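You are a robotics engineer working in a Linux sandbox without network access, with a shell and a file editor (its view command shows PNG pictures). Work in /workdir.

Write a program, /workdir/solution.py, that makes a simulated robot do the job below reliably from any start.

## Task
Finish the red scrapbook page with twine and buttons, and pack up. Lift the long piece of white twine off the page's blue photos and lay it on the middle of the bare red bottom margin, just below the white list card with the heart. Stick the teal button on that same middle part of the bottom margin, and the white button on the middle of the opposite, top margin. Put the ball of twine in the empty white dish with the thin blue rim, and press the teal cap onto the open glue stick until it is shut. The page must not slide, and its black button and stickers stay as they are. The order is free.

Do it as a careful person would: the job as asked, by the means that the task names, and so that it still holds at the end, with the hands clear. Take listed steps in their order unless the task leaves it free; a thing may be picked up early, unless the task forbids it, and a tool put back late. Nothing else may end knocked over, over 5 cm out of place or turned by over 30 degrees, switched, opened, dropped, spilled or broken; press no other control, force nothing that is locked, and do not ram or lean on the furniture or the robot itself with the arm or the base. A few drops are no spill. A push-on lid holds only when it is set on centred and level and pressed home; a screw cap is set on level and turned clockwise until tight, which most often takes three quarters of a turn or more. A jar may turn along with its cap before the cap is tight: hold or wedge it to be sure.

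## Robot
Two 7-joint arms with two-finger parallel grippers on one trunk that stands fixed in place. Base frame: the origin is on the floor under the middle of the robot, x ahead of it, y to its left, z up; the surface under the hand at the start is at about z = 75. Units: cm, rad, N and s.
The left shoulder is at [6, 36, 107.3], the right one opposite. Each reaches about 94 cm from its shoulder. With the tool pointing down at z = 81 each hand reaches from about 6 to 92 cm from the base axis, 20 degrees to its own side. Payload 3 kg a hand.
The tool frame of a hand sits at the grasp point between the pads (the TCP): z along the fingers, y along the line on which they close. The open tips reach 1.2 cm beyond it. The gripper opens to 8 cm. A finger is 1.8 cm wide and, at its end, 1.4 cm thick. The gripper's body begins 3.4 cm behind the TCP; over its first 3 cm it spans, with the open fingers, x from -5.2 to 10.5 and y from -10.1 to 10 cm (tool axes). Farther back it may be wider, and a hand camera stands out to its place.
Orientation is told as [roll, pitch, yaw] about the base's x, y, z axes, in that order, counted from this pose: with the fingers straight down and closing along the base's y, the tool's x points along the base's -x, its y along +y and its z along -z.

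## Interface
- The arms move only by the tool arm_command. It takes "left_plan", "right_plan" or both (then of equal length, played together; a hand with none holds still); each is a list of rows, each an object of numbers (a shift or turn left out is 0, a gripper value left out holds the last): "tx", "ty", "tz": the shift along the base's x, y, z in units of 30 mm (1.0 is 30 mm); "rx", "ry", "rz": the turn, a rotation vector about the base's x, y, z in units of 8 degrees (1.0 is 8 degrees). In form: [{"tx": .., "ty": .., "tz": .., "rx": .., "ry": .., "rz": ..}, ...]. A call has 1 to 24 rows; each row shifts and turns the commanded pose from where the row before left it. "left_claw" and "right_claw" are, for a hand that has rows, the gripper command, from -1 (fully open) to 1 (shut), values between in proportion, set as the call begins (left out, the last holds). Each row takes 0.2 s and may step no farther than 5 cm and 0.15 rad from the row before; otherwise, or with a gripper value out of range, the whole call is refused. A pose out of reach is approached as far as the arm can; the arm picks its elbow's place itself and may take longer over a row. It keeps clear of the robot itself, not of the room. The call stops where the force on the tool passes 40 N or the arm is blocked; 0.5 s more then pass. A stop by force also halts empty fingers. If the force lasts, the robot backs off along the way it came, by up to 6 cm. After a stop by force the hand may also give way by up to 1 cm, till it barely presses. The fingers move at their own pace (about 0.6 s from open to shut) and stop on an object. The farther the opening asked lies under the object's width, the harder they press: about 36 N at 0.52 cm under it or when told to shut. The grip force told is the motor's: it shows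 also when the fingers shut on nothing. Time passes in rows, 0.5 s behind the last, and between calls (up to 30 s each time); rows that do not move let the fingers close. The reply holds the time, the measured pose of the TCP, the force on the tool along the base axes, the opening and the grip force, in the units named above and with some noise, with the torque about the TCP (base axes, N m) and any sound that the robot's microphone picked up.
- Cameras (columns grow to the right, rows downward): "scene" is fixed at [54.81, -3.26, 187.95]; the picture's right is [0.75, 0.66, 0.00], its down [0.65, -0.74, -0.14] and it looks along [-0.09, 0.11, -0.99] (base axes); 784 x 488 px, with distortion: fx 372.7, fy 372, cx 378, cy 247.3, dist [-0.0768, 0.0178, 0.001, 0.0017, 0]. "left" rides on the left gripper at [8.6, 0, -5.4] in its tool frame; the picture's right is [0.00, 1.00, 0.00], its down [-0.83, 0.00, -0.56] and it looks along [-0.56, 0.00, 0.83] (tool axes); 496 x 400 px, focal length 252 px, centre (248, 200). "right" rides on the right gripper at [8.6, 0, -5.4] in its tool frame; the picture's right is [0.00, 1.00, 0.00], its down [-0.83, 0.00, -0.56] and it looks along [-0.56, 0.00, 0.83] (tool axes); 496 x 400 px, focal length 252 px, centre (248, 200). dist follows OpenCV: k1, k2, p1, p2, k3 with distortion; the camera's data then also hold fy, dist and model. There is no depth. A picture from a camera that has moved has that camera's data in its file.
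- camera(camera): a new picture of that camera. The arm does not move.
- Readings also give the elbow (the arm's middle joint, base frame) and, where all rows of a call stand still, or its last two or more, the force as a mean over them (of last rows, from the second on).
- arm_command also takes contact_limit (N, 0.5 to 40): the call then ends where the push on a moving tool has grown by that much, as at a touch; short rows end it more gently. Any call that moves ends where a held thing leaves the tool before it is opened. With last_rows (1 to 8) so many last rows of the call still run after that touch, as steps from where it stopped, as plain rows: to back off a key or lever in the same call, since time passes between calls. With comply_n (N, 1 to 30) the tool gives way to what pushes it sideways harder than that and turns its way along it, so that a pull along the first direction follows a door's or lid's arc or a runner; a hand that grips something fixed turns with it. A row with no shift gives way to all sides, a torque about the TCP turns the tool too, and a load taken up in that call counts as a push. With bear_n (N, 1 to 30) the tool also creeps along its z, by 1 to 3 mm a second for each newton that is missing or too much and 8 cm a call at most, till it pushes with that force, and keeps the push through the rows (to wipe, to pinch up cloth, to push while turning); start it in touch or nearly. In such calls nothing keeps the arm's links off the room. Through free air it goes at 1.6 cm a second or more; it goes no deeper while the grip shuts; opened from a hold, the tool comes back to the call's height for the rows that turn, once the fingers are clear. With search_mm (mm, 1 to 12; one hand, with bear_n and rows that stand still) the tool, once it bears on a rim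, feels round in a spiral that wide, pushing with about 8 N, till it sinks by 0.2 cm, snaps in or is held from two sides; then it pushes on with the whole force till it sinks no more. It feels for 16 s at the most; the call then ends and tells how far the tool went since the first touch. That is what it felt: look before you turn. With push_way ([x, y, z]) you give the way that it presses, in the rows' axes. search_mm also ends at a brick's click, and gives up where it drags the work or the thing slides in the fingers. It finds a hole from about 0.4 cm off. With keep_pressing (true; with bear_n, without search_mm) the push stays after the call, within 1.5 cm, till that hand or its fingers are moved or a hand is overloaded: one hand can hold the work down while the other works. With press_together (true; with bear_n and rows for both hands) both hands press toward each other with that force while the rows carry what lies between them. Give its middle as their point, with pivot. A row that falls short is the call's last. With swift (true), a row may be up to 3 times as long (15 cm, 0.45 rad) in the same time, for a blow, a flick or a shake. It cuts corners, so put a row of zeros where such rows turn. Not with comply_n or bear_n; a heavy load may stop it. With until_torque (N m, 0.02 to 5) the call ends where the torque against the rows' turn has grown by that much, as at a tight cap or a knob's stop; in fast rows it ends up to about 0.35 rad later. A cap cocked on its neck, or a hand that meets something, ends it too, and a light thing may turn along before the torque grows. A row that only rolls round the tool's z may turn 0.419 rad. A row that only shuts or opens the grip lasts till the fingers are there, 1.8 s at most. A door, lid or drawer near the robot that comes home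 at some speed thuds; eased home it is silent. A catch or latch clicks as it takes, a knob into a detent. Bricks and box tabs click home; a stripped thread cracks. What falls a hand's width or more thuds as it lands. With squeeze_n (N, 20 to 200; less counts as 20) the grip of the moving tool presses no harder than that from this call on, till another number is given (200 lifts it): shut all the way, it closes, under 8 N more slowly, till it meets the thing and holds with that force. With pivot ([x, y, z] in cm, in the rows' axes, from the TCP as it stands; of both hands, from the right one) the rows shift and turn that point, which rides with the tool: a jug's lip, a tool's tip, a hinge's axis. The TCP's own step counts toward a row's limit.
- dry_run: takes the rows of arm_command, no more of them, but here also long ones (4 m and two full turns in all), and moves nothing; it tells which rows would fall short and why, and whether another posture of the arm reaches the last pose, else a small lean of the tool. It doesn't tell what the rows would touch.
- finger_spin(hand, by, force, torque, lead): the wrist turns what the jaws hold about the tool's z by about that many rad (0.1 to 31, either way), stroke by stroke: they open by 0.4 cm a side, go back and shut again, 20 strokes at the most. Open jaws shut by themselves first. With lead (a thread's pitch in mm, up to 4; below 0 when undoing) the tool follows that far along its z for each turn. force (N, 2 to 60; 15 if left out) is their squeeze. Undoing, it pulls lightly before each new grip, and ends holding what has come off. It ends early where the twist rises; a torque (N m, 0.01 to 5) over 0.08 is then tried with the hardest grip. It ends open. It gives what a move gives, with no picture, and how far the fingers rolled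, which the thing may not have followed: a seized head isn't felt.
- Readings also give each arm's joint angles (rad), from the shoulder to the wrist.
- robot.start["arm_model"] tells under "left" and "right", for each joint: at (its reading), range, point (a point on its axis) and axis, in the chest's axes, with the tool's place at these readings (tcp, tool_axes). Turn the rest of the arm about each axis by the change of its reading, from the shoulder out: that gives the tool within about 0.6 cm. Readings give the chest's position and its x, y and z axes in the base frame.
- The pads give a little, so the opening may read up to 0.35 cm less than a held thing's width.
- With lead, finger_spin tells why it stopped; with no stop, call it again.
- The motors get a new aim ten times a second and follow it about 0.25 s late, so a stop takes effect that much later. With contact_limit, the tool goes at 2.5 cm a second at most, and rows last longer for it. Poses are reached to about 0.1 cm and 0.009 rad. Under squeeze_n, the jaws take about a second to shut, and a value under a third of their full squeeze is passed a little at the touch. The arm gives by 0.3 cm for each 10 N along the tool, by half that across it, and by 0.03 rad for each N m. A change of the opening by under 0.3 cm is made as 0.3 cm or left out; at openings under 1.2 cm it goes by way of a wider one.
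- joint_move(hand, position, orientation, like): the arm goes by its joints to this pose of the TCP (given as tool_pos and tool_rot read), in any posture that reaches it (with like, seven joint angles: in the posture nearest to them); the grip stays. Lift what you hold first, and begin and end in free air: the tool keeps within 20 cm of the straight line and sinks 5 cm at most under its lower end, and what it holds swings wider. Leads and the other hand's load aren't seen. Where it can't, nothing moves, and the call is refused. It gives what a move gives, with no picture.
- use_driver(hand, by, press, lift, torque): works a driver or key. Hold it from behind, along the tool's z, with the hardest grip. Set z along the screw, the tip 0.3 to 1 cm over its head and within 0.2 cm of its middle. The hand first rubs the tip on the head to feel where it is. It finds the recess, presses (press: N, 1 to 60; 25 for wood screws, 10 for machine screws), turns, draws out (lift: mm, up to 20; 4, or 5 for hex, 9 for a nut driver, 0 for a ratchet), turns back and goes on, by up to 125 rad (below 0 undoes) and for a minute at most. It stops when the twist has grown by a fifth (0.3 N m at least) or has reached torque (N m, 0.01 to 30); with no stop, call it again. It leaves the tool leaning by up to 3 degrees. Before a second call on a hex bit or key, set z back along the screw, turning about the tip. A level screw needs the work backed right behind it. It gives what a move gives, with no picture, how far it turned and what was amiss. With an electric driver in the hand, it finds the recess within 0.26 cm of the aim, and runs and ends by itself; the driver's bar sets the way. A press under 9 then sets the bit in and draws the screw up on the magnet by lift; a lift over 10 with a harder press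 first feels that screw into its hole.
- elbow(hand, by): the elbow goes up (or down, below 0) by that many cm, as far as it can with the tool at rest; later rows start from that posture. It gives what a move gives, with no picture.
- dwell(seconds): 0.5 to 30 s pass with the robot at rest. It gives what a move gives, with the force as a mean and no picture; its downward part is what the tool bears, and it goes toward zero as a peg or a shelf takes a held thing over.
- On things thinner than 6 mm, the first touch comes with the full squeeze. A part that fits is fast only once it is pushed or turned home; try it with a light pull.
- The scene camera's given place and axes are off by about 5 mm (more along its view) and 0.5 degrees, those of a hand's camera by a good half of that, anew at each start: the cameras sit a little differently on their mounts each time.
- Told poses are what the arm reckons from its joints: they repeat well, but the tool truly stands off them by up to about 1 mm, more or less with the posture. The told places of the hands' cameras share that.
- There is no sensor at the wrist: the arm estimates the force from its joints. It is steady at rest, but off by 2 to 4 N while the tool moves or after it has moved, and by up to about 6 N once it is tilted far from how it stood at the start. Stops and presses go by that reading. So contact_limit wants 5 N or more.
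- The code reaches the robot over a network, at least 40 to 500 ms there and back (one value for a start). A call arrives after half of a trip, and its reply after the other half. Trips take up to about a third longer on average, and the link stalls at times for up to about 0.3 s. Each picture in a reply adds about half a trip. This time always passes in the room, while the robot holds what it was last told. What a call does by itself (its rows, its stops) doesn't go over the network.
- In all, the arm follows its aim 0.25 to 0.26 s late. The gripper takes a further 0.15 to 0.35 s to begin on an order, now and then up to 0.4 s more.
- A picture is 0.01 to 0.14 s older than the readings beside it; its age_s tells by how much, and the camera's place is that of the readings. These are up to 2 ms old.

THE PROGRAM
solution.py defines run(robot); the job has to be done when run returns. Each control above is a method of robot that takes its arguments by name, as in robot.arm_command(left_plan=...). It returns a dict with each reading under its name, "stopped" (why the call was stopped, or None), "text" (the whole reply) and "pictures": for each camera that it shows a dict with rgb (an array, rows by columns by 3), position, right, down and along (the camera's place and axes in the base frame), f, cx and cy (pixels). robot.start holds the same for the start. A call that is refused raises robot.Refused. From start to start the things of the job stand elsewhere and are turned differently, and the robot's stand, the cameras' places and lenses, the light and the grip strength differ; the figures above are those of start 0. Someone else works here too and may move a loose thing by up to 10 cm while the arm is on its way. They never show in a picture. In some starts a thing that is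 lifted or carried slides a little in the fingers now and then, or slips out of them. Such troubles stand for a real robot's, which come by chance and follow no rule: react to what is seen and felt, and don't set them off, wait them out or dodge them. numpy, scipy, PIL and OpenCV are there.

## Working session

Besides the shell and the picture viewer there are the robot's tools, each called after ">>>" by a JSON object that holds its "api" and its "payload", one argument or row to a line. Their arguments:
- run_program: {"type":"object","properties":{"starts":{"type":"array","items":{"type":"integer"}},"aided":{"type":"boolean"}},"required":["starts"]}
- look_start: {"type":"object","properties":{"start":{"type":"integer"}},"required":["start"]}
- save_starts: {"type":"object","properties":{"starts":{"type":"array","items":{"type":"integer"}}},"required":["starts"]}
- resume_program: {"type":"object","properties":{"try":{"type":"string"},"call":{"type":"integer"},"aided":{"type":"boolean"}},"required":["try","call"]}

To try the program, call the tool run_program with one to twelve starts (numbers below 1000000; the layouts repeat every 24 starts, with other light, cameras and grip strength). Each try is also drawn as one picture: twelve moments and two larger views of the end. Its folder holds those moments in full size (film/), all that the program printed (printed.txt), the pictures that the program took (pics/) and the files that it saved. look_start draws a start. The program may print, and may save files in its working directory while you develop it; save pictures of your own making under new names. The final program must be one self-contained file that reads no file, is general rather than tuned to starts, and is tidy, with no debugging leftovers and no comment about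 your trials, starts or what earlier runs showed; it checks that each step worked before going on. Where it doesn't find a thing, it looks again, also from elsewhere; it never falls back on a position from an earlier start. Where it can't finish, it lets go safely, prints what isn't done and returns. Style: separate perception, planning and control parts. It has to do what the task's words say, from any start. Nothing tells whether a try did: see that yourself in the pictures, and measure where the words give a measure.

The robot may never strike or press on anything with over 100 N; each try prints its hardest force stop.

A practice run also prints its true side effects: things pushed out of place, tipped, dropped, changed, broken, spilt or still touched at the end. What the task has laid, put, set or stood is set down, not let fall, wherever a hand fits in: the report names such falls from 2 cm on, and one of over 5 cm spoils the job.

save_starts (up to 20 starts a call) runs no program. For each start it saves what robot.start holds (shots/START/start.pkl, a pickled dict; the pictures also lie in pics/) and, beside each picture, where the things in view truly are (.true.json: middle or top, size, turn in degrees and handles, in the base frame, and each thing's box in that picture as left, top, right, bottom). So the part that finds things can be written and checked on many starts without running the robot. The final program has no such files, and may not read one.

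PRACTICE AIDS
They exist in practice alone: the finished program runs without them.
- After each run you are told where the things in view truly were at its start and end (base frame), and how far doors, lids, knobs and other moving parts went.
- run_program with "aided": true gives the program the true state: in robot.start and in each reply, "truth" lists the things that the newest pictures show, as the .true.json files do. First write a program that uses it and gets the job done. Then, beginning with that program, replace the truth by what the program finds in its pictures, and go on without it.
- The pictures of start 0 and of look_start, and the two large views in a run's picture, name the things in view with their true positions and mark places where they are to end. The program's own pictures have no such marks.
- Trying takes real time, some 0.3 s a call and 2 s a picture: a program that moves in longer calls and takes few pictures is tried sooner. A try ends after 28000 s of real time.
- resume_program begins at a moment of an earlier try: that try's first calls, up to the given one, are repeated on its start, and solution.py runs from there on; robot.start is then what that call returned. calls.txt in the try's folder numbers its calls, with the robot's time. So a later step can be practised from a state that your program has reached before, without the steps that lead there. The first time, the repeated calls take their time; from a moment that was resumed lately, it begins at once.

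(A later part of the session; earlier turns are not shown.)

```bash
cd /workdir && cat src/2_page* 
```

```text
# ======================================================================================
# Perception: the page and the twine
# ======================================================================================

class Page:
    """Where the page lies. Its own axes point to its top and to its left."""

    def __init__(self, middle, angle):
        self.middle, self.angle = np.asarray(middle, float), wrapped(angle)
        self.axes = heading(angle + np.array([0, np.pi / 2]))

    def place(self, local):
        return self.middle + np.asarray(local) @ self.axes

    def local(self, xy):
        return (np.asarray(xy)[..., :2] - self.middle) @ self.axes.T

    def outside(self, patch, xy):
        """How far places lie outside a patch; below 0 inside it."""
        return (np.abs(self.local(xy) - patch.middle) - patch.half).max(axis=-1)

    def covers(self, xy):
        return np.abs(self.local(xy)).max(axis=-1) < PAGE_HALF


def find_page(view):
    """The middle of the largest red area, and the page if that area is all of it."""
    chart = Chart(view, view.origin[:2], 45, TABLE, 8)
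    red = ((chart.blur(redness(chart.colour), 0.1) > 0.2) * chart.seen).astype(np.uint8)
    red = cv2.morphologyEx(red, cv2.MORPH_CLOSE, np.ones((5, 5)))
    _, labels, stats, _ = cv2.connectedComponentsWithStats(red)
    if len(stats) < 2 or stats[1:, cv2.CC_STAT_AREA].max() < 40 * chart.scale ** 2:
        return None, None
    cells = np.argwhere(labels == 1 + stats[1:, cv2.CC_STAT_AREA].argmax())
    middle, size, degrees = cv2.minAreaRect(cells.astype(np.float32))
    middle = chart.place(middle)
    if np.abs(np.array(size) / chart.scale - 2 * PAGE_HALF).max() > 0.9:
        return middle, None
    pale = (saturation(chart.colour) < 0.15) * chart.colour.min(axis=-1) * chart.seen
    ways = [Page(middle, np.radians(degrees) + quarter * np.pi / 2) for quarter in range(4)]
    return middle, max(ways, key=lambda page: pale[page.outside(LIST_CARD, chart.places) < 0].mean())


def paleness(chart):
    """High on white, low on all that is dark or coloured."""
    return np.minimum(chart.colour.min(axis=-1), 1.5)


def ridges(chart, image, count=16):
    """For so many directions, how far a line as thin as twine stands out of the image."""
    reach = int(0.5 * chart.scale)
    places = np.moveaxis(np.mgrid[-reach:reach + 1, -reach:reach + 1], 0, -1) / chart.scale
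    layers = []
    for along in heading(np.arange(count) * np.pi / count):
        across = np.array([-along[1], along[0]])
        stroke = np.exp(-0.5 * ((places @ along / 0.2) ** 2 + (places @ across / 0.04) ** 2))
        smooth = cv2.filter2D(image, -1, (stroke / stroke.sum()).astype(np.float32))
        sides = np.maximum(chart.shifted(smooth, 0.27 * across), chart.shifted(smooth, -0.27 * across))
        layers.append((smooth - sides) * chart.seen)
    return np.array(layers)


def follow_ridge(chart, evidence, known, angle, length):
    """Extends the line `known` (cells) from its last cell, for as long as that pays."""
    width = 150
    turns = np.array([0, -0.07, 0.07, -0.16, 0.16, -0.27, 0.27, -0.4, 0.4])
    paths, angles, gains = known[None], np.array([angle]), np.zeros(1)
    best, best_gain = known, 0.0
    for _ in range(int(length / TRACE_STEP)):
        parent = np.repeat(np.arange(len(paths)), len(turns))
        turn = np.tile(turns, len(paths))
        angles = angles[parent] + turn
        tips = paths[parent, -1] + TRACE_STEP * chart.scale * heading(angles)
        rows, columns = np.clip(np.round(tips), 0, np.array(evidence.shape[1:]) - 1).astype(int).T
        layer = np.round(angles / np.pi * len(evidence)).astype(int) % len(evidence)
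        value = np.where(distance(np.c_[rows, columns], tips) < 1, evidence[layer, rows, columns], -1)
        if paths.shape[1] > 5:
            retraced = distance(paths[parent, :-5], tips[:, None]).min(axis=1) < 0.22 * chart.scale
            value = np.where(retraced, np.minimum(value, 0), value)
        gains = gains[parent] + value - 0.25 - 2.0 * turn ** 2
        order = np.argsort(-gains)
        _, first = np.unique(np.c_[rows // 2, columns // 2, layer][order], axis=0, return_index=True)
        keep = order[np.sort(first)[:width]]
        paths = np.concatenate([paths[parent[keep]], tips[keep, None]], axis=1)
        angles, gains = angles[keep], gains[keep]
        if gains[0] > best_gain:
            best, best_gain = paths[0], gains[0]
        elif gains[0] < best_gain - 4:
            break
    return best, best_gain


def trace_twine(chart, evidence, allowed):
    """The best line of at most the twine's length that starts in the allowed cells, or None."""
    strength = chart.blur(evidence.max(axis=0), 0.05) * allowed
    best, best_gain = None, 0.0
    for cell, _ in chart.peaks(strength, 0.4, apart=2.0, most=8):
        angle = evidence[(slice(None), *cell)].argmax() * np.pi / len(evidence)
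        line, ahead = follow_ridge(chart, evidence, np.array([cell], float), angle, TWINE_LENGTH)
        rest = TWINE_LENGTH + 1.0 - TRACE_STEP * len(line)
        line, behind = follow_ridge(chart, evidence, line[::-1], angle + np.pi, rest)
        if ahead + behind > best_gain:
            best, best_gain = chart.place(line), ahead + behind
    return best if best_gain > 15 else None


def find_twine_on_photos(view, page):
    """The twine's line where it lies on the photos, whose straight borders are left out."""
    chart = Chart(view, page.place(PHOTOS.middle), PHOTOS.half + 4, TABLE + 0.5, 20, page.axes)
    pale = paleness(chart)
    straight = np.maximum(*(cv2.morphologyEx(cv2.dilate(pale, np.ones((3, 3))), cv2.MORPH_OPEN,
                                             np.ones(shape)) for shape in ((1, 91), (201, 1))))
    layers = ridges(chart, pale - np.minimum(pale, straight))
    blue = chart.ring_mean(chart.colour[..., 2] > 2 * chart.colour[..., 0], 0.3, 0.6) > 0.7
    allowed = blue & (page.outside(PHOTOS, chart.places) < 0)
    if not allowed.any():
        return None
    contrast = max(np.percentile(layers.max(axis=0)[allowed], 99), 0.15)
    white = np.percentile(pale[allowed], 99)
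    too_dark = ramp(pale, 0.65 * white, 0.35 * white)
    return trace_twine(chart, np.clip(layers / (0.7 * contrast), 0, 1) - 2 * too_dark, allowed)


def page_chart(view, page, patch, border):
    return Chart(view, page.place(patch.middle), patch.half + border, TABLE + 0.2, 20, page.axes)


def find_laid_twine(chart, before):
    """The twine's line in a chart, told from the print by a chart of the same place without it."""
    pale, old = paleness(chart), paleness(before)
    seen = chart.seen * before.seen
    shift, _ = cv2.phaseCorrelate(*((image - chart.blur(image, 0.3)) * seen for image in (pale, old)))
    if np.hypot(*shift) < 0.5 * chart.scale:
        old = chart.shifted(old, np.array(shift[::-1]) / chart.scale)
    old = old * np.exp(chart.blur(cv2.medianBlur(
        np.uint8(np.clip(128 + 100 * np.log((pale + 0.05) / (old + 0.05)), 0, 255)), 31
    ).astype(np.float32) - 128, 0.3) / 100)
    change = (pale - old) * seen
    white = np.percentile(old[seen > 0], 90)
    room = chart.blur(np.maximum(white - old, 0), 0.05)
    lighter = ridges(chart, change) / (0.45 * room + 0.03 * white)
    roughened = chart.blur(np.abs(change - chart.blur(change, 0.15)), 0.07) / (0.025 * white)
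    on_white = ramp(room, 0.3 * white, 0.15 * white)
    evidence = np.clip(lighter, 0, 1) * (1 - on_white) + np.clip(roughened - 0.4, 0, 0.8) * on_white
    missing = ramp(change / (room + 0.01), 0.3, 0.1) * (1 - on_white) * seen
    return trace_twine(chart, evidence - 1.5 * missing, 1 - on_white)
```

```bash
cd /workdir && cat src/3_plan* src/4_control*
```

```text
# ======================================================================================
# Planning
# ======================================================================================

class Pose(namedtuple("Pose", "xyz yaw tilt")):
    """A pose of a hand whose fingers close along a level line.

    The camera is on the side opposite to the heading `yaw`; `tilt` leans the tips toward it.
    """

    @property
    def rotation(self):
        return Rotation.from_euler("yz", [self.tilt, self.yaw])

    @property
    def axes(self):
        return tool_axes(self.rotation)

    def at_height(self, height):
        return self._replace(xyz=at(self.xyz, height))

    def over(self, xy):
        return self._replace(xyz=at(xy, self.xyz[2]))

    def shifted(self, by):
        return self.over(self.xyz[:2] + by)

    def raised(self, by):
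        return self._replace(xyz=self.xyz + by * UP)

    def steps_to(self, goal, pace, turn):
        """The poses on the straight way to a goal, no more than a pace and a turn apart."""
        angle = np.hypot(goal.yaw - self.yaw, goal.tilt - self.tilt)
        count = int(np.ceil(max(distance(self.xyz, goal.xyz) / pace, angle / turn, 1)))
        return [Pose(*(a + (b - a) * k / count for a, b in zip(self, goal))) for k in range(1, count + 1)]


SAFE_HEIGHT = TABLE + 15.0      # with the TCP this high, the hand passes over all that is in its way
LEVEL_VIEW = 0.6                # the tilt at which the camera looks straight down


class Reach:
    """Where an arm gets to, reckoned from the place of its wrist and the roll of its hand."""

    NEAREST, FARTHEST = 22.0, 70.3          # from the shoulder to the wrist
    WRIST_BEHIND, WRIST_ASIDE = 20.7, 8.8   # from the TCP to the wrist
    UPPER_ARM, FOREARM, KINK = 32.7, 39.3, 0.21     # the forearm's axis dips by KINK under its line
    ACROSS = 24.0                           # how far the hand may go on the other arm's side

    def __init__(self, shoulder, roll_range):
        self.shoulder, self.side = shoulder, np.sign(shoulder[1])
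        self.roll_middle, self.roll_half = -np.mean(roll_range), np.ptp(roll_range) / 2

    def azimuth(self, xy):
        return np.arctan2(xy[1] - self.shoulder[1], xy[0] - self.shoulder[0])

    def span(self, xy):
        return distance(xy[:2], self.shoulder[:2])

    def unwound(self, pose):
        """The same pose with its yaw counted so that the wrist can roll there."""
        middle = self.azimuth(pose.xyz) + self.roll_middle
        return pose._replace(yaw=middle + wrapped(pose.yaw - middle))

    def slack(self, pose):
        """About how many cm a pose lies within the arm's reach; below 0 out of it."""
        fingers = pose.axes[:, 2]
        flange = pose.xyz - self.WRIST_BEHIND * fingers - self.shoulder
        aside = flange - (flange @ fingers) * fingers
        wrist = flange - self.WRIST_ASIDE * aside / np.linalg.norm(aside)
        stretch = np.linalg.norm(wrist)
        roll = abs(pose.yaw - self.azimuth(pose.xyz) - self.roll_middle)
        return min(stretch - self.NEAREST, self.FARTHEST - stretch, 12 * (self._bend(wrist, fingers) - 0.1),
                   20 * (self.roll_half - 0.3 - roll), self.side * pose.xyz[1] + self.ACROSS)

    def _bend(self, wrist, fingers):
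        """How far the hand is bent down from the forearm. A straight wrist would flip over."""
        stretch, level = np.linalg.norm(wrist), np.linalg.norm(wrist[:2])
        cosine = (stretch ** 2 + self.FOREARM ** 2 - self.UPPER_ARM ** 2) / (2 * stretch * self.FOREARM)
        pitch = np.arctan2(wrist[2], level) - np.arccos(min(cosine, 1.0)) - self.KINK
        return np.append(np.sin(pitch) * wrist[:2] / level, -np.cos(pitch)) @ fingers

    def slack_above(self, pose):
        """The least slack on the way straight up from a pose to the safe height."""
        return min(self.slack(pose.at_height(z)) for z in np.linspace(pose.xyz[2], SAFE_HEIGHT, 3))

    def swing(self, start, goal):
        """The poses on an arc round the shoulder from one pose to another."""
        ends = np.array([(self.span(p.xyz), self.azimuth(p.xyz), p.xyz[2], p.yaw, p.tilt)
                         for p in (start, goal)])
        count = int(np.ceil(abs(ends[1, 1] - ends[0, 1]) / 0.3 + 1e-6))
        return [Pose(at(self.shoulder[:2] + span * heading(azimuth), z), yaw, tilt)
                for span, azimuth, z, yaw, tilt in np.linspace(*ends, count + 1)[1:]]

    def viewpoint(self, xy, height):
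        """A pose that has the camera that high, looking straight down on a place or near it."""
        inward = -heading(self.azimuth(xy))
        for back in np.arange(0, 40, 2.0):
            rated = []
            for turn in wrapped(np.arange(16) * np.pi / 8):
                yaw = self.azimuth(xy) + turn
                pose = Pose(at(xy + back * inward + 0.08 * height * heading(yaw), TABLE + height),
                            yaw, LEVEL_VIEW)
                pose = self.unwound(pose._replace(xyz=pose.xyz - pose.axes @ HandCamera.SEAT))
                rated.append((min(self.slack_above(pose), 3.0) - 0.3 * abs(turn), pose))
            merit, pose = max(rated, key=lambda pair: pair[0])
            if merit > 0.5:
                break
        return pose

    def rest_pose(self):
        return Pose(self.shoulder + (32.0, 14.0 * self.side, 1.0), 0.0, 0.0)


Obstacle = namedtuple("Obstacle", "xy radius top")      # an upright cylinder on the table


def box_points(*sides):
    return np.array(list(itertools.product(
        *(np.linspace(low, high, int(np.ceil((high - low) / 1.2)) + 1) for low, high in sides))))


HAND_BODY = np.vstack([box_points(*box) for box in (
    ((-1.9, 1.9), (-10.1, 10.1), (-5.0, -3.4)), ((-3.1, 3.1), (-10.1, 10.1), (-10.7, -5.5)),
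    ((-5.2, -2.9), (-1.6, 1.6), (-8.3, -4.3)), ((-4.5, 4.5), (-4.5, 4.5), (-14.0, -10.7)),
    ((7.0, 10.7), (-1.9, 1.9), (-8.6, -4.7)), ((3.0, 8.0), (-1.0, 1.0), (-10.0, -7.0)))])
FINGER = np.vstack([box_points((-0.9, 0.9), (0.0, 1.4), (-0.5, TIP)),
                    box_points((-1.2, 1.2), (0.0, 2.7), (-3.4, -0.8))])


def hand_points(opening):
    """Points (tool axes) that fill the hand."""
    finger = FINGER + (0, opening / 2, 0)
    return np.vstack([HAND_BODY, finger, finger * (1, -1, 1)])


def clearance(pose, points, obstacles):
    """The least gap between obstacles and points that ride with the hand."""
    points = pose.xyz + points @ pose.axes.T
    return min((np.maximum(distance(points[:, :2], o.xy) - o.radius, points[:, 2] - o.top).min()
                for o in obstacles), default=np.inf)


def tip_depth(tilt):
    """How far the lowest edge of the fingertips lies under the TCP."""
    return TIP * np.cos(tilt) + 0.9 * abs(np.sin(tilt))


def fingertips_on(point, yaw, tilt):
    """The pose that has the lowest part of the fingertips on a point."""
    pose = Pose(point + tip_depth(tilt) * UP, yaw, tilt)
    return pose.shifted(-(pose.axes @ (-0.75 * min(tilt / 0.4, 1), 0, TIP))[:2])


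# How each thing is held: the opening to go round it, the squeeze, the opening that it reads
# when held, and how far it is lifted at the least.
Grasp = namedtuple("Grasp", "opening squeeze width lift")
GRASPS = {
    "ball": Grasp(OPEN, 20, 6.3, 4.0),
    "cap": Grasp(4.6, 25, 2.4, 9.4),
    "teal button": Grasp(4.0, 25, 2.2, 2.0),
    "white button": Grasp(4.6, 25, 2.9, 2.0),
}
HOVER = {"ball": 6.0, "cap": 5.0, "teal button": 5.0, "white button": 5.0}
PINCH_OPENING = 1.0
CAP_HOLD = 3.0          # the TCP's height over the foot of the held cap
TIP_GAP = 0.08          # the fingertips' height over the foot of a held button


def holding_pose(name, foot, yaw, tilt):
    """The pose of a hand that holds a thing whose foot has its middle at that point."""
    if name == "cap":
        return Pose(foot + CAP_HOLD * UP, yaw, tilt)
    if name == "ball":
        pose = Pose(foot + SIZES["ball"].height / 2 * UP, yaw, tilt)
        return pose._replace(xyz=pose.xyz - 0.85 * pose.axes[:, 2])
    return fingertips_on(foot + TIP_GAP * UP, yaw, tilt)


def best_hold(reach, name, spots, tilt, obstacles):
    """The best pose of that tilt to hold a thing at one of the spots, with its merit.

    A spot is a foot, what it costs to use it, and the yaw that suits it (None: any).
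    """
    points, best = hand_points(GRASPS[name].opening), (-np.inf, None, None)
    for foot, cost, suits in spots:
        for turn in np.arange(24) * np.pi / 12:
            pose = reach.unwound(holding_pose(name, foot, reach.azimuth(foot) + turn, tilt))
            slack = reach.slack_above(pose)
            merit = 0.35 * min(slack, 2.5) - cost - 0.1 * abs(wrapped(turn)) - 0.3 * tilt * abs(np.sin(turn))
            if suits is not None:
                merit -= 0.5 * abs(np.sin(pose.yaw - suits))
            if slack > 0 and merit + 2 > best[0]:
                room = clearance(pose, points, obstacles)
                if room > 0.2 and merit + min(room, 2) > best[0]:
                    best = merit + min(room, 2), pose, foot
    return best


Transfer = namedtuple("Transfer", "side pick place goal")


def plan_transfers(reaches, name, foot, spots, pick_obstacles, place_obstacles):
    """Ways to take a thing upright from where it stands to one of the spots, the best first."""
    rated = []
    for (side, reach), tilt in itertools.product(reaches.items(), (0.0, 0.3, 0.45, 0.6, 0.7)):
        first, pick, _ = best_hold(reach, name, [(foot, 0.0, None)], tilt, pick_obstacles)
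        if pick is not None:
            second, place, goal = best_hold(reach, name, spots, tilt, place_obstacles)
            if place is not None:
                merit = first + second - 2.0 * tilt - 0.01 * reach.span(foot)
                rated.append((merit, Transfer(side, pick, place, goal)))
    return [transfer for _, transfer in sorted(rated, key=lambda pair: -pair[0])]


def carry_route(reach, name, start, goal, pick, obstacles):
    """The lowest clear way for a held thing, from over one pose to over another."""
    radius = SIZES[name].radius
    foot = pick.xyz - holding_pose(name, np.zeros(3), pick.yaw, pick.tilt).xyz
    rim = (at(foot[:2] + radius * compass(16), foot[2]) - pick.xyz) @ pick.axes
    points = np.vstack([hand_points(2 * radius), rim])
    for height in np.arange(pick.xyz[2] + GRASPS[name].lift, SAFE_HEIGHT + 4):
        route = [start.at_height(height)] + reach.swing(start.at_height(height), goal.at_height(height))
        poses = [pose for a, b in zip(route, route[1:]) for pose in a.steps_to(b, 1.5, 0.15)]
        ends = min(clearance(pose, points, obstacles) for pose in (route[0], route[-1]))
        if min(clearance(pose, points, obstacles) for pose in poses) >= min(1.5, ends) - 1e-6:
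            break
    return route


def top_margin_spots(page):
    """The middle of the top margin and, for an arm that does not reach it, places near it."""
    offsets = [(0, 0)] + [(-0.3 * step, side * step) for step in (0.7, 1.4, 2.0, 2.6, 3.2, 3.8)
                          for side in (-1, 1)]
    return [(at(page.place(TOP_MARGIN.middle + offset), PAGE_TOP), 1.2 * abs(offset[1]), None)
            for offset in offsets]


def button_spot(page, twine):
    """The most central place on the bottom margin that the twine leaves for the teal button.

    Gives the place and the gap there between the button and the twine.
    """
    radius = SIZES["teal button"].radius
    offsets = np.array(list(itertools.product(
        *(np.linspace(-half, half, 41) for half in BOTTOM_MARGIN.half - (radius - 0.2, radius)))))
    places = page.place(BOTTOM_MARGIN.middle + offsets)
    gaps = distance(places[:, None], twine[None]).min(axis=1) - radius - 0.1
    best = (4 * np.minimum(gaps, 0.35) - np.linalg.norm(offsets / BOTTOM_MARGIN.half, axis=1)).argmax()
    return places[best], gaps[best]


# The twine is springy: taken near its middle and drawn along as it is let down, it lies in a
# narrow loop that fits the margin.
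PINCH_FROM_END, TWINE_LIFT, LAY_RUN, LAY_PAST, LAY_UP, LAY_TURN = 9.0, 13.0, 8.5, 2.2, 0.9, 0.0


def pinch_pose(twine):
    """The pose, at table height, that has the twine running between the fingers."""
    index = min(int(PINCH_FROM_END / TRACE_STEP), len(twine) - 5)
    along = twine[index - 4] - twine[index + 4]
    middle = twine[index - 2:index + 3].mean(axis=0)
    return Pose(at(middle, TABLE + TIP), np.arctan2(along[1], along[0]), 0.0)


def lay_route(page, correction):
    """The poses that lay the hanging twine along the bottom margin, moved by a correction."""
    yaw = page.angle + np.pi / 2 + LAY_TURN
    start, end = (page.place(BOTTOM_MARGIN.middle + correction + (LAY_UP, along))
                  for along in (LAY_RUN - LAY_PAST, -LAY_PAST))
    return [Pose(at(xy, TABLE + TIP + height), yaw, 0.0)
            for xy, height in ((start, TWINE_LIFT), (start, TWINE_LIFT - 2.2), (end, 0.7), (end, 0.35))]


# ======================================================================================
# Control
# ======================================================================================

class Trouble(Exception):
    """A step did not go as planned; it may be tried again."""


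class Arm:
    """One arm with its gripper and camera.

    Rows are steps from the pose last commanded, so the arm keeps `base`, where it takes that
    pose to be. `aim` is where the hand is meant to be.
    """

    FAST, CARRY, SLOW, CREEP = 4.5, 2.0, 0.7, 0.07      # cm a row

    def __init__(self, robot, side):
        self.robot, self.side, self.reading = robot, side, robot.start
        model = robot.start["arm_model"][side]
        self.reach = Reach(np.add(robot.start["chest position"], model["point"][0]), model["range"][-1])
        self.easy_posture = model["at"]
        self.camera = HandCamera()
        self.aim = self._rebase()

    def read(self, name):
        return np.array(self.reading[f"{self.side}_{name}"], float)

    @property
    def opening(self):
        return float(self.read("grip_width"))

    def _rebase(self):
        """Goes on from the pose that the arm reads, and gives it."""
        self.base_rotation = Rotation.from_euler("xyz", self.read("tool_rot"))
        matrix = self.base_rotation.as_matrix()
        self.base = self.reach.unwound(Pose(self.read("tool_pos"), np.arctan2(-matrix[0, 1], matrix[1, 1]),
                                            np.arctan2(-matrix[2, 0], matrix[2, 2])))
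        return self.base

    def _rows(self, poses, pace, turn):
        rows, last, rotation = [], self.base, self.base_rotation
        for goal in poses:
            for pose in last.steps_to(goal, pace, turn):
                shift = (pose.xyz - last.xyz) / 3
                spin = np.degrees((pose.rotation * rotation.inv()).as_rotvec()) / 8
                rows.append(dict(zip(("tx", "ty", "tz", "rx", "ry", "rz"), map(float, (*shift, *spin)))))
                last, rotation = pose, pose.rotation
        return rows

    def _command(self, rows, **options):
        self.reading = self.robot.arm_command(**{f"{self.side}_plan": rows}, **options)
        return self.reading["stopped"]

    def _follow(self, poses, pace, rest, **options):
        """Plays the rows through these poses. Gives why it was stopped, or None."""
        rows = self._rows(poses, pace, 0.14 if pace >= self.CARRY else 0.08) + [{}] * rest
        for first in range(0, len(rows), 24):
            stopped = self._command(rows[first:first + 24], **options)
            if stopped:
                self.aim = self._rebase()
                return stopped
        self.aim, self.base, self.base_rotation = poses[-1], poses[-1], poses[-1].rotation
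        return None

    def reaches(self, *poses):
        """Whether the arm can go through these poses from where it is."""
        reply = self.robot.dry_run(**{f"{self.side}_plan": self._rows(poses, 40.0, 0.7)[:24]})
        return "fall short" not in reply["text"]

    def move(self, *poses, pace=FAST, **options):
        """Moves through poses in free air, and settles at the last."""
        stopped = self._follow(poses, pace, 2, **options)
        stands = self._rebase()
        turned = (self.base_rotation * self.aim.rotation.inv()).magnitude()
        if stopped or distance(stands.xyz, self.aim.xyz) > 0.5 or turned > 0.05:
            self.aim = stands
            raise Trouble(f"the {self.side} hand did not get to {np.round(poses[-1].xyz, 1)}: "
                          f"{stopped or 'it fell short'}")

    def travel(self, goal):
        """Goes to a pose; unless that is close, by way of the safe height."""
        start = self.aim
        if distance(start.xyz, goal.xyz) < 1.5 and abs(goal.yaw - start.yaw) < 0.1:
            return self.move(goal, pace=self.SLOW)
        up, over = (pose.at_height(max(pose.xyz[2], SAFE_HEIGHT)) for pose in (start, goal))
        return self.move(up, *self.reach.swing(up, over), goal)

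    def descend(self, pose):
        """Goes down to a pose among things, ready to stop at a touch."""
        self.move(pose, pace=0.4, contact_limit=8.0)

    def lower_to_touch(self, lowest):
        """Creeps down till it touches. Gives the TCP's height then, or None."""
        stopped = self._follow([self.aim.at_height(lowest)], self.CREEP, 0, contact_limit=5.0)
        return float(self.aim.xyz[2]) if stopped else None

    def press(self, force):
        """Presses straight down for a moment on what it touches. Gives the TCP's height then."""
        self._command([{}] * 8, bear_n=force, push_way=[0.0, 0.0, -1.0])
        self.aim = self._rebase()
        return float(self.aim.xyz[2])

    def back_off(self, height):
        """Rises by about so much after a touch or a push."""
        self._follow([self.aim.raised(height)], self.SLOW, 2)
        self.aim = self._rebase()

    def go_to_rest(self):
        """Goes to the pose of rest; from a twisted posture, by the joints."""
        rest = self.reach.rest_pose()
        try:
            self.travel(rest)
        except Trouble:
            self.back_off(max(rest.xyz[2] - self.aim.xyz[2], 0.5))
            self.reading = self.robot.joint_move(hand=self.side, position=rest.xyz.tolist(),
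                                                 orientation=[0.0, 0.0, 0.0], like=self.easy_posture)
            self.aim = self._rebase()

    def grip(self, opening, squeeze=200):
        """Sets the fingers and gives the opening that they come to."""
        self._command([{}], squeeze_n=squeeze, **{f"{self.side}_claw": float(1 - 2 * opening / OPEN)})
        return self.opening

    def picture(self):
        return self.robot.camera(camera=self.side)["pictures"][self.side]

    def look(self):
        return View(self.picture(), self.camera, self.opening)
```

```bash
cd /workdir && cat src/5_job* ; cat solution.py; cat dev_run.py
```

```text
# ======================================================================================
# The job
# ======================================================================================

class Job:
    """Keeps what is known of the table, and does the steps."""

    TRIES = 3
    SURVEY = {"left": ((38, 45), (54, 45), (54, 18), (38, 18)),
              "right": ((38, -8), (54, -8), (54, -32), (38, -32))}

    def __init__(self, robot):
        self.arms = {side: Arm(robot, side) for side in ("left", "right")}
        self.working = None     # the arm that is not at rest
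        self.held = None        # the name of the thing in its hand, and the pose that picked it
        self.places = {}        # where each loose thing was last seen
        self.page = None
        self.bare = {}          # charts of parts of the page from before the twine was moved
        self.twine = None       # the twine's line as last seen on the bottom margin
        self.lay_correction = np.zeros(2)
        self.pressed = set()

    # ---- getting about

    def use(self, side):
        """Gives that arm, with the other one out of its way."""
        if self.working is not self.arms[side]:
            self.rest()
        self.working = self.arms[side]
        return self.working

    def rest(self):
        for arm in self.arms.values():
            if distance(arm.aim.xyz, arm.reach.rest_pose().xyz) > 2:
                arm.go_to_rest()
        self.working = None

    def arm_for(self, xy):
        if self.working and self.working.reach.side * xy[1] > -10:
            return self.working
        return self.use("left" if xy[1] > 5 else "right")

    def obstacles(self, *without):
        tops = {"ball": DISH_FLOOR + SIZES["ball"].height, "stick": TABLE + CAP_SEAT + SIZES["cap"].height}
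        return [Obstacle(xy, SIZES[name].radius + 0.1, tops.get(name, TABLE + SIZES[name].height))
                for name, xy in self.places.items() if name not in without]

    def foot(self, name):
        """The middle of a thing's underside, where it was last seen."""
        xy = self.places[name]
        if name == "ball" and distance(xy, self.places.get("dish", np.inf)) < 3:
            return at(xy, DISH_FLOOR)
        return at(xy, PAGE_TOP if self.page and self.page.covers(xy) else TABLE)

    # ---- looking

    def look_down_on(self, xy, height, arm=None):
        arm = arm or self.arm_for(xy)
        arm.travel(arm.reach.viewpoint(xy, height))
        if arm.opening < OPEN - 0.5:
            arm.grip(OPEN)
        return arm.look()

    def survey(self):
        """Views of the near part of the table, for which the cameras are calibrated."""
        views = []
        for side, stands in self.SURVEY.items():
            arm, pictures = self.use(side), []
            arm.grip(OPEN)
            for xy in stands:
                arm.travel(arm.reach.viewpoint(np.array(xy), 30))
                pictures.append(arm.picture())
            arm.camera.calibrate(pictures)
            views += [View(picture, arm.camera, OPEN) for picture in pictures]
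        return views

    def note(self, names, views):
        """Notes where the views show these things."""
        for name in names:
            self.places.pop(name, None)
            xy = most_agreed([s for view in views for s in find(name, view, view.origin[:2], 28)])
            if xy is not None:
                self.places[name] = xy

    def search(self, name):
        """Looks for a thing round where it was last seen, and then all over."""
        if name in self.places:
            last = self.places[name]
            self.note([name], [self.look_down_on(np.maximum(last + offset, (28, -np.inf)), 26)
                               for offset in ((-4, 0), (3, 7), (3, -7))])
        if name not in self.places:
            self.note([name], self.survey())
        if name not in self.places:
            raise Trouble(f"the {name} is not to be seen")

    def inspect(self, name):
        """Looks at a thing from close above, and searches for it if it is not there."""
        for _ in range(3):
            if name in self.places:
                view = self.look_down_on(self.places[name], 14 + SIZES[name].height)
                seen = find(name, view, self.places[name], 3.0, self.foot(name)[2])
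                if seen:
                    self.places[name] = seen[0].xy
                    return
            self.search(name)
        raise Trouble(f"the {name} does not show from close by")

    def locate_page(self):
        near = np.array([68.0, 0.0])
        for offset in ((0, 0), (0, 0), (-6, 4), (-6, -4), (0, 18), (0, -18)):
            middle, page = find_page(self.look_down_on(near + offset, 40))
            if page:
                self.page = page
                return
            near = near if middle is None else middle
        raise Trouble("the page is not to be seen")

    # ---- picking, carrying and setting down

    def choose_transfer(self, name, spots, target):
        reaches = {side: arm.reach for side, arm in self.arms.items()}
        transfers = plan_transfers(reaches, name, self.foot(name), spots,
                                   self.obstacles(name), self.obstacles(name, target))
        for transfer in transfers[:4]:
            arm = self.use(transfer.side)
            hover = transfer.pick.raised(HOVER[name])
            arm.travel(hover)
            above = transfer.place.at_height(SAFE_HEIGHT)
            if arm.reaches(transfer.pick, hover, *arm.reach.swing(hover, above), transfer.place):
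                return transfer
        raise Trouble(f"no hand can take the {name} to its place")

    def approach(self, name, spots, target):
        """Hovers over a thing till two looks agree on its place. Gives the way to take it."""
        transfer, steady = None, False
        for _ in range(10):
            if name not in self.places:
                self.search(name)
            if transfer is None:
                transfer, steady = self.choose_transfer(name, spots, target), False
                self.working.grip(GRASPS[name].opening)
            arm, expected = self.working, self.places[name]
            seen = find(name, arm.look(), expected, 2.0, self.foot(name)[2])
            if not seen:
                self.search(name)
                transfer = None
                continue
            self.places[name], shift = seen[0].xy, seen[0].xy - expected
            transfer = transfer._replace(pick=transfer.pick.shifted(shift))
            if steady and np.linalg.norm(shift) < 0.15:
                return transfer
            arm.travel(transfer.pick.raised(HOVER[name]))
            transfer, steady = transfer if np.linalg.norm(shift) < 1 else None, True
        raise Trouble(f"the {name} was not seen at rest")

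    def holds(self, name):
        return abs(self.working.opening - GRASPS[name].width) < 0.25 * GRASPS[name].width

    def pick_up(self, name, spots, target=None):
        """Takes a thing and carries it over the best of the spots. Gives the way chosen."""
        transfer = self.approach(name, spots, target)
        arm, pick = self.working, transfer.pick
        if name.endswith("button"):
            arm.descend(pick.raised(1.0))
            touch = arm.lower_to_touch(pick.xyz[2] - 0.6)
            if touch is None or touch > pick.xyz[2] + 0.25:
                raise Trouble(f"the fingertips did not come down beside the {name}")
            arm.back_off(TIP_GAP)
        else:
            arm.descend(pick)
        arm.grip(0.0, GRASPS[name].squeeze)
        if not self.holds(name):
            raise Trouble(f"the fingers shut to {arm.opening:.1f} cm, not on the {name}")
        self.held = name, pick
        self.carry(transfer.place, target)
        return transfer

    def carry(self, goal, target=None):
        arm, (name, pick) = self.working, self.held
        route = carry_route(arm.reach, name, arm.aim, goal, pick, self.obstacles(name, target))
        arm.move(route[0], pace=arm.SLOW)
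        if self.holds(name):
            arm.move(*route[1:], pace=arm.CARRY)
        if not self.holds(name):
            raise Trouble(f"the {name} slipped out of the fingers")

    def set_down(self, height):
        """Lowers the held thing till it bears, which is expected at that height of the TCP."""
        arm = self.working
        if arm.aim.xyz[2] > height + 2.5:
            arm.descend(arm.aim.at_height(height + 2.0))
        touch = arm.lower_to_touch(height - 1.0)
        if touch is None:
            raise Trouble(f"the {self.held[0]} met nothing to stand on")
        return touch

    def let_go(self):
        arm, (name, _) = self.working, self.held
        arm.grip(min(arm.opening + 1.0, OPEN) if name.endswith("button") else GRASPS[name].opening)
        self.held, self.places[name] = None, arm.aim.xyz[:2]
        arm.move(arm.aim.raised(HOVER[name]), pace=arm.SLOW)

    def recover(self):
        """Puts back what the hand still holds, and takes the hand up and away."""
        arm = self.working
        if arm is None:
            return
        if self.held and self.holds(self.held[0]):
            name, pick = self.held
            try:
                self.carry(pick)
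            except Trouble as trouble:
                print(f"While putting back the {name}: {trouble}.")
            if self.holds(name):
                self.set_down(pick.xyz[2])
                self.let_go()
        if self.held:
            self.places[self.held[0]], self.held = arm.aim.xyz[:2], None
        arm.grip(min(arm.opening + 1.0, OPEN))
        arm.back_off(max(SAFE_HEIGHT - arm.aim.xyz[2], 1.0))
        self.rest()

    # ---- the ball

    def ball_is_packed(self):
        if "dish" not in self.places:
            return False
        view = self.look_down_on(self.places["dish"], 24)
        dish = find_dish(view, self.places["dish"], 11, least_seen=0.6, empty=False)
        ball = dish and find("ball", view, dish[0].xy, 2.0, DISH_FLOOR)
        if ball:
            self.places.update(dish=dish[0].xy, ball=ball[0].xy)
        return bool(ball)

    def pack_ball(self):
        self.inspect("dish")
        transfer = self.pick_up("ball", [(at(self.places["dish"], DISH_FLOOR), 0.0, None)], "dish")
        arm = self.working
        view = arm.look()
        ball = arm.aim.xyz + transfer.goal - transfer.place.xyz
        view.hide(cylinder(ball, UP, SIZES["ball"].radius, 0.5, SIZES["ball"].height - 0.5))
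        seen = find_dish(view, ball[:2], 3.0, least_seen=0.3)
        if not seen:
            raise Trouble("the dish is not under the ball")
        self.places["dish"] = seen[0].xy
        arm.travel(arm.aim.shifted(seen[0].xy - ball[:2]))
        self.set_down(transfer.place.xyz[2])
        self.let_go()

    # ---- the glue stick

    def stick_is_shut(self):
        if "stick" not in self.pressed:
            return False
        view = self.look_down_on(self.places["stick"] + (3, 6), 24)
        seen = [s for s in find_upright(SHUT_STICK_SHAPE, view, self.places["stick"], 11) if s.score > 0.75]
        if seen:
            self.places["stick"] = max(seen, key=lambda s: s.score).xy
        return bool(seen)

    def line_up_cap(self):
        """Brings the held cap upright over the stick. Gives the height of its foot."""
        arm = self.working
        for _ in range(8):
            view = arm.look()
            cap = find_held_cap(view, CAP_HOLD)
            if cap is None:
                raise Trouble("the cap does not show between the fingers")
            foot, axis = cap
            view.hide(cylinder(foot, axis, SIZES["cap"].radius + 0.05, 0.0, SIZES["cap"].height))
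            seen = find("stick", view, foot[:2], 3.0)
            if not seen:
                raise Trouble("the stick is not under the cap")
            self.places["stick"] = seen[0].xy
            miss = seen[0].xy - foot[:2]
            if np.linalg.norm(miss) < 0.06:
                return foot[2]
            arm.travel(arm.aim.shifted(miss))
        raise Trouble("the cap did not come to rest over the stick")

    def shut_stick(self):
        self.pressed.discard("stick")
        self.inspect("stick")
        self.pick_up("cap", [(at(self.places["stick"], TABLE + CAP_SEAT), 0.0, None)], "stick")
        arm = self.working
        foot = self.line_up_cap()
        home = arm.aim.xyz[2] - (foot - TABLE - CAP_SEAT)
        touch = arm.lower_to_touch(home - 0.5)
        if touch is None or touch > home + 0.8:
            raise Trouble("the cap did not go over the neck of the stick")
        if arm.press(15.0) > home + 0.3:
            raise Trouble("the cap did not go home")
        arm.back_off(0.7)
        self.let_go()
        self.places.pop("cap")
        self.pressed.add("stick")

    # ---- the twine

    def page_view(self, patch):
        arm = self.use("right" if self.page.place(PHOTOS.middle)[1] < 10 else "left")
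        return self.look_down_on(self.page.place(patch.middle), 18, arm)

    def twine_is_laid(self):
        if "margin" not in self.bare:
            return False
        chart = page_chart(self.page_view(BOTTOM_MARGIN), self.page, BOTTOM_MARGIN, np.array([5, 7]))
        self.twine = find_laid_twine(chart, self.bare["margin"])
        return self.twine is not None and self.page.outside(BOTTOM_MARGIN, self.twine.mean(axis=0)) < 0

    def lay_twine(self):
        if self.page is None:
            self.locate_page()
        if "margin" not in self.bare:
            self.bare["margin"] = page_chart(self.page_view(BOTTOM_MARGIN), self.page, BOTTOM_MARGIN,
                                             np.array([5, 7]))
        line = find_twine_on_photos(self.page_view(PHOTOS), self.page)
        if line is None:
            raise Trouble("the twine is not to be seen")
        if self.page.local(line[0])[0] < self.page.local(line[-1])[0]:
            line = line[::-1]
        arm = self.working
        pinch = arm.reach.unwound(pinch_pose(line))
        arm.travel(pinch.raised(4.0))
        arm.grip(PINCH_OPENING)
        arm.descend(pinch.raised(1.2))
        if arm.lower_to_touch(pinch.xyz[2] - 0.5) is None:
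            raise Trouble("the fingertips did not meet the page")
        arm.grip(0.0)
        route = [arm.reach.unwound(pose) for pose in lay_route(self.page, self.lay_correction)]
        arm.move(arm.aim.at_height(route[0].xyz[2]), pace=1.0)
        arm.move(route[0], pace=1.5)
        arm.move(*route[1:], pace=arm.SLOW)
        arm.grip(1.0)
        arm.back_off(5.0)

    # ---- the buttons

    def button_is_stuck(self, name, margin):
        if name not in self.pressed:
            return False
        view = self.look_down_on(self.places[name], 15)
        seen = find(name, view, self.places[name], 3.0, PAGE_TOP)
        return bool(seen) and self.page.outside(margin, seen[0].xy) < 0

    def stick_button(self, name, margin):
        self.pressed.discard(name)
        if self.page is None:
            self.locate_page()
        if margin is TOP_MARGIN:
            spots = top_margin_spots(self.page)
        else:
            xy = (self.page.place(margin.middle) if self.twine is None
                  else button_spot(self.page, self.twine)[0])
            spots = [(at(xy, PAGE_TOP), 0.0, self.page.angle)]
        transfer = self.pick_up(name, spots)
        arm = self.working
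        self.set_down(transfer.place.xyz[2])
        self.let_go()
        arm.grip(GRASPS[name].opening)
        seen = find(name, arm.look(), transfer.goal[:2], 3.0, PAGE_TOP)
        if not seen or self.page.outside(margin, seen[0].xy) > 0:
            raise Trouble(f"the {name} does not lie on its margin")
        self.places[name] = seen[0].xy
        top = fingertips_on(at(seen[0].xy, PAGE_TOP + SIZES[name].height), arm.aim.yaw, arm.aim.tilt)
        arm.grip(0.0)
        arm.descend(top.raised(1.0))
        touch = arm.lower_to_touch(top.xyz[2] - 0.35)
        if touch is None:
            raise Trouble(f"the fingertips did not meet the {name}")
        arm.press(10.0)
        arm.back_off(4.0)
        self.pressed.add(name)

    # ---- all of it

    def attempt(self, aim, do, is_done):
        """Does a step till it is seen to be done. Tells whether it is."""
        for _ in range(self.TRIES):
            try:
                do()
                if is_done():
                    return True
                print(f"To {aim}: it does not look done.")
            except (Trouble, self.refused) as trouble:
                print(f"To {aim}: {trouble}.")
                self.recover()
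        return False

    def run(self):
        steps = [("put the ball in the dish", self.pack_ball, self.ball_is_packed),
                 ("shut the glue stick", self.shut_stick, self.stick_is_shut),
                 ("lay the twine", self.lay_twine, self.twine_is_laid)]
        steps += [(f"stick on the {name}", partial(self.stick_button, name, margin),
                   partial(self.button_is_stuck, name, margin))
                  for name, margin in (("teal button", BOTTOM_MARGIN), ("white button", TOP_MARGIN))]
        self.note(SIZES, self.survey())
        undone = [step[0] for step in steps if not self.attempt(*step)]
        self.rest()
        print("Not done: " + "; ".join(undone) + "." if undone else "All done.")


def run(robot):
    job = Job(robot)
    job.refused = robot.Refused
    job.run()
import sys; sys.path.insert(0,'/workdir')
import dev_run, built as B
V=[(9,8.5,0),(9,8.5,0),(8,8.5,0),(7,8.5,0),(9.8,8.5,0),(9,7,0),(9,10,0),(9,8.5,-0.3),(9,8.5,0.3),(8,7,0),(9,8.5,0.6),(8,10,0)]
def tweak(n,spy):
    v=V[n%len(V)]; B.PINCH_FROM_END,B.LAY_RUN,B.LAY_TURN=v; spy.f.write(f'variant {v}\n')
def run(robot): dev_run.run(robot,tweak)
import built as B, numpy as np, json, traceback, sys, time, pickle
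np.set_printoptions(precision=2,suppress=True,linewidth=200)
KEEP={'ball of twine':'ball','bead dish':'dish','glue stick':'stick','glue stick cap':'cap','long piece of twine':'twine','scrapbook page':'page'}
def short(truth):
    o={}
    for t in truth or []:
        n=KEEP.get(t['name'])
        if t['name']=='self-adhesive button': n={(2.3,0.6):'teal',(3.0,0.6):'white'}.get((t['size'][0],t['size'][2]))
        if n: o[n]=t.get('centre',t.get('top'))
    return o
class Spy:
    def __init__(s,robot):
        s.r=robot; s.start=robot.start; s.Refused=robot.Refused; s.f=open('log.txt','w'); s.n=0; s.side='left'
    def __getattr__(s,name):
        def call(**kw):
            fr=sys._getframe(1); st=[]
            while fr and len(st)<9:
                if fr.f_code.co_filename.endswith('built.py') and not fr.f_code.co_name.startswith(('_','<')) and fr.f_code.co_name not in('run','attempt','move','picture'): st.append(fr.f_code.co_name)
                fr=fr.f_back
            s.n+=1
            try: r=getattr(s.r,name)(**kw)
            except Exception as e:
                s.f.write(f'{s.n} {name} REFUSED {e}\n'); s.f.flush(); raise
            side=kw.get('camera') or next((k[:-5] for k in kw if k.endswith('_plan')),s.side); s.side=side
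            opt={k:(round(v,2) if isinstance(v,float) else v) for k,v in kw.items() if not k.endswith('_plan') and k not in('camera','push_way')}
            line=f"{s.n} {'/'.join(st[::-1])} {name[:3]} {side[0]}{len(kw.get(side+'_plan',[])) or ''} {opt or ''}"
            if name=='camera' and 'clock' not in r: line+=' '+json.dumps(short(r.get('truth'))).replace('"','').replace(' ','')
            elif name=='dry_run': line+=' '+r['text'][:300].replace('\n',' ')
            else:
                line+=f" t{r['clock']:.1f} p{np.array(r[side+'_tool_pos'])} F{np.array(r[side+'_wrist_force']).round(1)} w{r[side+'_grip_width']} g{r[side+'_grasp_force']} q{np.array(r[side+'_joint angles'])[[2,4,5]].round(1)}"
                if r.get('stopped'): line+=' STOP '+str(r['stopped'])
                if r.get('heard'): line+=' HEARD '+str(r['heard'])
                if name=='camera': line+=' '+json.dumps(short(r.get('truth'))).replace('"','').replace(' ','')
            s.f.write(line+'\n'); s.f.flush(); return r
        return call
def ticket():
    import os
    for n in range(999):
        try: os.mkdir(f'/tmp/tickets/{n}'); return n
        except FileExistsError: pass
        except Exception: return int(np.random.default_rng().integers(999))
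def spy_on(spy,name,fmt):
    f=getattr(B,name)
    def g(*a,**k):
        r=f(*a,**k); t=fmt(r,*a,**k)
        if t: spy.f.write('   '+name+' '+t+'\n'); spy.f.flush()
        return r
    setattr(B,name,g)
def run(robot,tweak=None):
    spy=Spy(robot); charts=[]
    spy_on(spy,'find',lambda r,n,v,near,reach,*a:reach<20 and n+' '+' '.join('%s %.2f'%(s.xy,s.score) for s in r))
    spy_on(spy,'most_agreed',lambda r,S:'%s of %d'%(r,len(S)))
    spy_on(spy,'find_dish',lambda r,v,near,reach,**k:k and ' '.join('%s %.2f'%(s.xy,s.score) for s in r)+'.')
    spy_on(spy,'find_held_cap',lambda r,v,h:str(r and (r[0]-v.tcp,r[1])))
    spy_on(spy,'find_upright',lambda r,sh,*a:sh is B.SHUT_STICK_SHAPE and ' '.join('%s %.2f'%(s.xy,s.score) for s in r)+'.')
    spy_on(spy,'find_page',lambda r,v:'%s %s'%(r[0],r[1] and round(np.degrees(r[1].angle),2)))
    spy_on(spy,'button_spot',lambda r,p,t:'%s gap %.2f'%(p.local(r[0])-B.BOTTOM_MARGIN.middle,r[1]))
    def laid(r,c,b):
        charts.append((c,b,r)); pickle.dump(charts,open('charts.pkl','wb'))
        return 'None' if r is None else '%d %s'%(len(r),r.mean(0))
    spy_on(spy,'find_laid_twine',laid)
    t=time.process_time()
    try:
        if tweak: tweak(ticket(),spy)
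        B.run(spy)
    except Exception as e:
        spy.f.write(traceback.format_exc()); print('CRASH',repr(e))
    spy.f.write('cpu %.0f\n'%(time.process_time()-t)); spy.f.close()
```

```bash
cd /workdir; cat dev_pic.py dev_show.py dev_log.py; ls; ls runs 2>/dev/null | tail; nproc
```

```text
import glob,re,os,json,cv2,numpy as np
def camcalls(d): return [(int(m[1]),m[2],m[3],l) for l in open(d+'/log.txt') if (m:=re.match(r'(\d+) (\S*) cam (\w)',l))]
def picfiles(d): return sorted((f for f in glob.glob(d+'/pics/*.png') if not os.path.basename(f).startswith('000_')),key=lambda f:int(os.path.basename(f).split('_')[0]))
def picfile(d,n): return picfiles(d)[[c[0] for c in camcalls(d)].index(n)]
def loadpic(f):
    p=json.load(open(f[:-4]+'.json')); p['rgb']=cv2.imread(f)[...,::-1].copy(); return p
class Run:
    """Views of a run as the program had them."""
    def __init__(s,d):
        import built as B
        s.d=d=d if d.startswith(('runs','data')) else 'runs/'+d.replace('_','_start'); s.calls=camcalls(d); s.files=dict(zip([c[0] for c in s.calls],picfiles(d))); s.cam={}; s.B=B
        for side in 'lr':
            s.cam[side]=B.HandCamera(); s.cam[side].calibrate([loadpic(s.files[c[0]]) for c in s.calls if c[2]==side][:4])
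        s.w={}; w=8.0; s.truth={}; tr={}
        for l in open(d+'/log.txt'):
            if m:=re.match(r'(\d+) .* arm .* w([\d.-]+) g',l): w=float(m[2])
            elif m:=re.match(r'(\d+) \S* cam',l):
                s.w[int(m[1])]=w; tr={**tr,**{k:np.array(json.loads(v)) for k,v in re.findall(r'(\w+):(\[[^\]]*\])',l)}}; s.truth[int(m[1])]=tr
    def where(s,pat): return [c[0] for c in s.calls if re.search(pat,c[1])]
    def view(s,n): return s.B.View(loadpic(s.files[n]),s.cam[next(c[2] for c in s.calls if c[0]==n)],s.w[n])
import sys,cv2,numpy as np,glob
from dev_pic import picfile
# dev_show.py run_start call call ... [--z zoom --c x0,y0,x1,y1]
a=sys.argv[1:]; z=1; crop=None; cols=3
if '--z' in a: i=a.index('--z'); z=float(a[i+1]); del a[i:i+2]
if '--n' in a: i=a.index('--n'); cols=int(a[i+1]); del a[i:i+2]
if '--c' in a: i=a.index('--c'); crop=list(map(int,a[i+1].split(','))); del a[i:i+2]
ims=[]
for x in a:
    if '_' in x: d='runs/'+x.replace('_','_start'); continue
    im=cv2.imread(picfile(d,int(x)))
    if crop: im=im[crop[1]:crop[3],crop[0]:crop[2]]
    im=cv2.resize(im,None,fx=z,fy=z,interpolation=cv2.INTER_CUBIC); cv2.putText(im,d[5:].replace('start','')+':'+x,(3,14),0,0.45,(0,255,0),1); ims.append(im)
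cols=min(cols,len(ims))
while len(ims)%cols: ims.append(ims[0]*0)
cv2.imwrite('view/a.png',np.vstack([np.hstack(ims[i:i+cols]) for i in range(0,len(ims),cols)]))
import sys,re
d=sys.argv[1]; a=int(sys.argv[2]) if len(sys.argv)>2 else 0; b=int(sys.argv[3]) if len(sys.argv)>3 else 9999; pat=sys.argv[4] if len(sys.argv)>4 else ''
if not d.startswith('runs'): d='runs/'+d.replace('_','_start')
last={}; n=0
for l in open(d+'/log.txt'):
    l=l.rstrip(); m=re.match(r'(\d+) (\S*) (.*)',l)
    if m:
        n=int(m[1]); rest=m[3]; st=m[2].split('/')
        if rest.startswith('cam'):
            tr=dict(re.findall(r'(\w+):(\[[^\]]*\])',rest)); ch={k:v for k,v in tr.items() if last.get(k)!=v}; last.update(tr)
            rest=rest[:5]+' '+' '.join(k+v for k,v in ch.items())
        rest=rest.replace('arm ','').replace("'squeeze_n': ",'sq').replace("'contact_limit': ",'cl').replace("'left_claw': ",'').replace("'right_claw': ",'')
        rest=re.sub(r'STOP stopped in row (\d+) \(\w+ hand\): the force on the tool changed by as much as was asked.*?( HEARD|$)',r'TOUCH\1\2',rest)
        rest=re.sub(r'\s+',' ',rest).replace('[ ','[').replace(' ]',']'); rest=re.sub(r' g[\d.]+','',rest); rest=rest if 'Q' in pat else re.sub(r' q\[.*?\]','',rest)
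        l=f"{n} {'/'.join(st[-2:])} {rest}"; full=m[2]+l
    else: full=l; l=re.sub(r'\s+',' ',l)
    if a<=n<=b and re.search(pat,full): print(l[:260])
__pycache__
built.py
data
dev_base.py
dev_build.sh
dev_bundle.py
dev_cam.py
dev_ctl.py
dev_data.py
dev_eval.py
dev_list.py
dev_log.py
dev_margin.py
dev_pads.py
dev_pic.py
dev_plan.py
dev_prof.py
dev_run.py
dev_sheet.py
dev_show.py
dev_truth.py
dev_tw.py
dev_x1.py
mounts.pkl
pics
runs
shots
solution.py
src
start0
view
018_start52
018_start53
018_start54
018_start55
018_start56
018_start58
018_start62
018_start65
018_start71
019_start49
2
```

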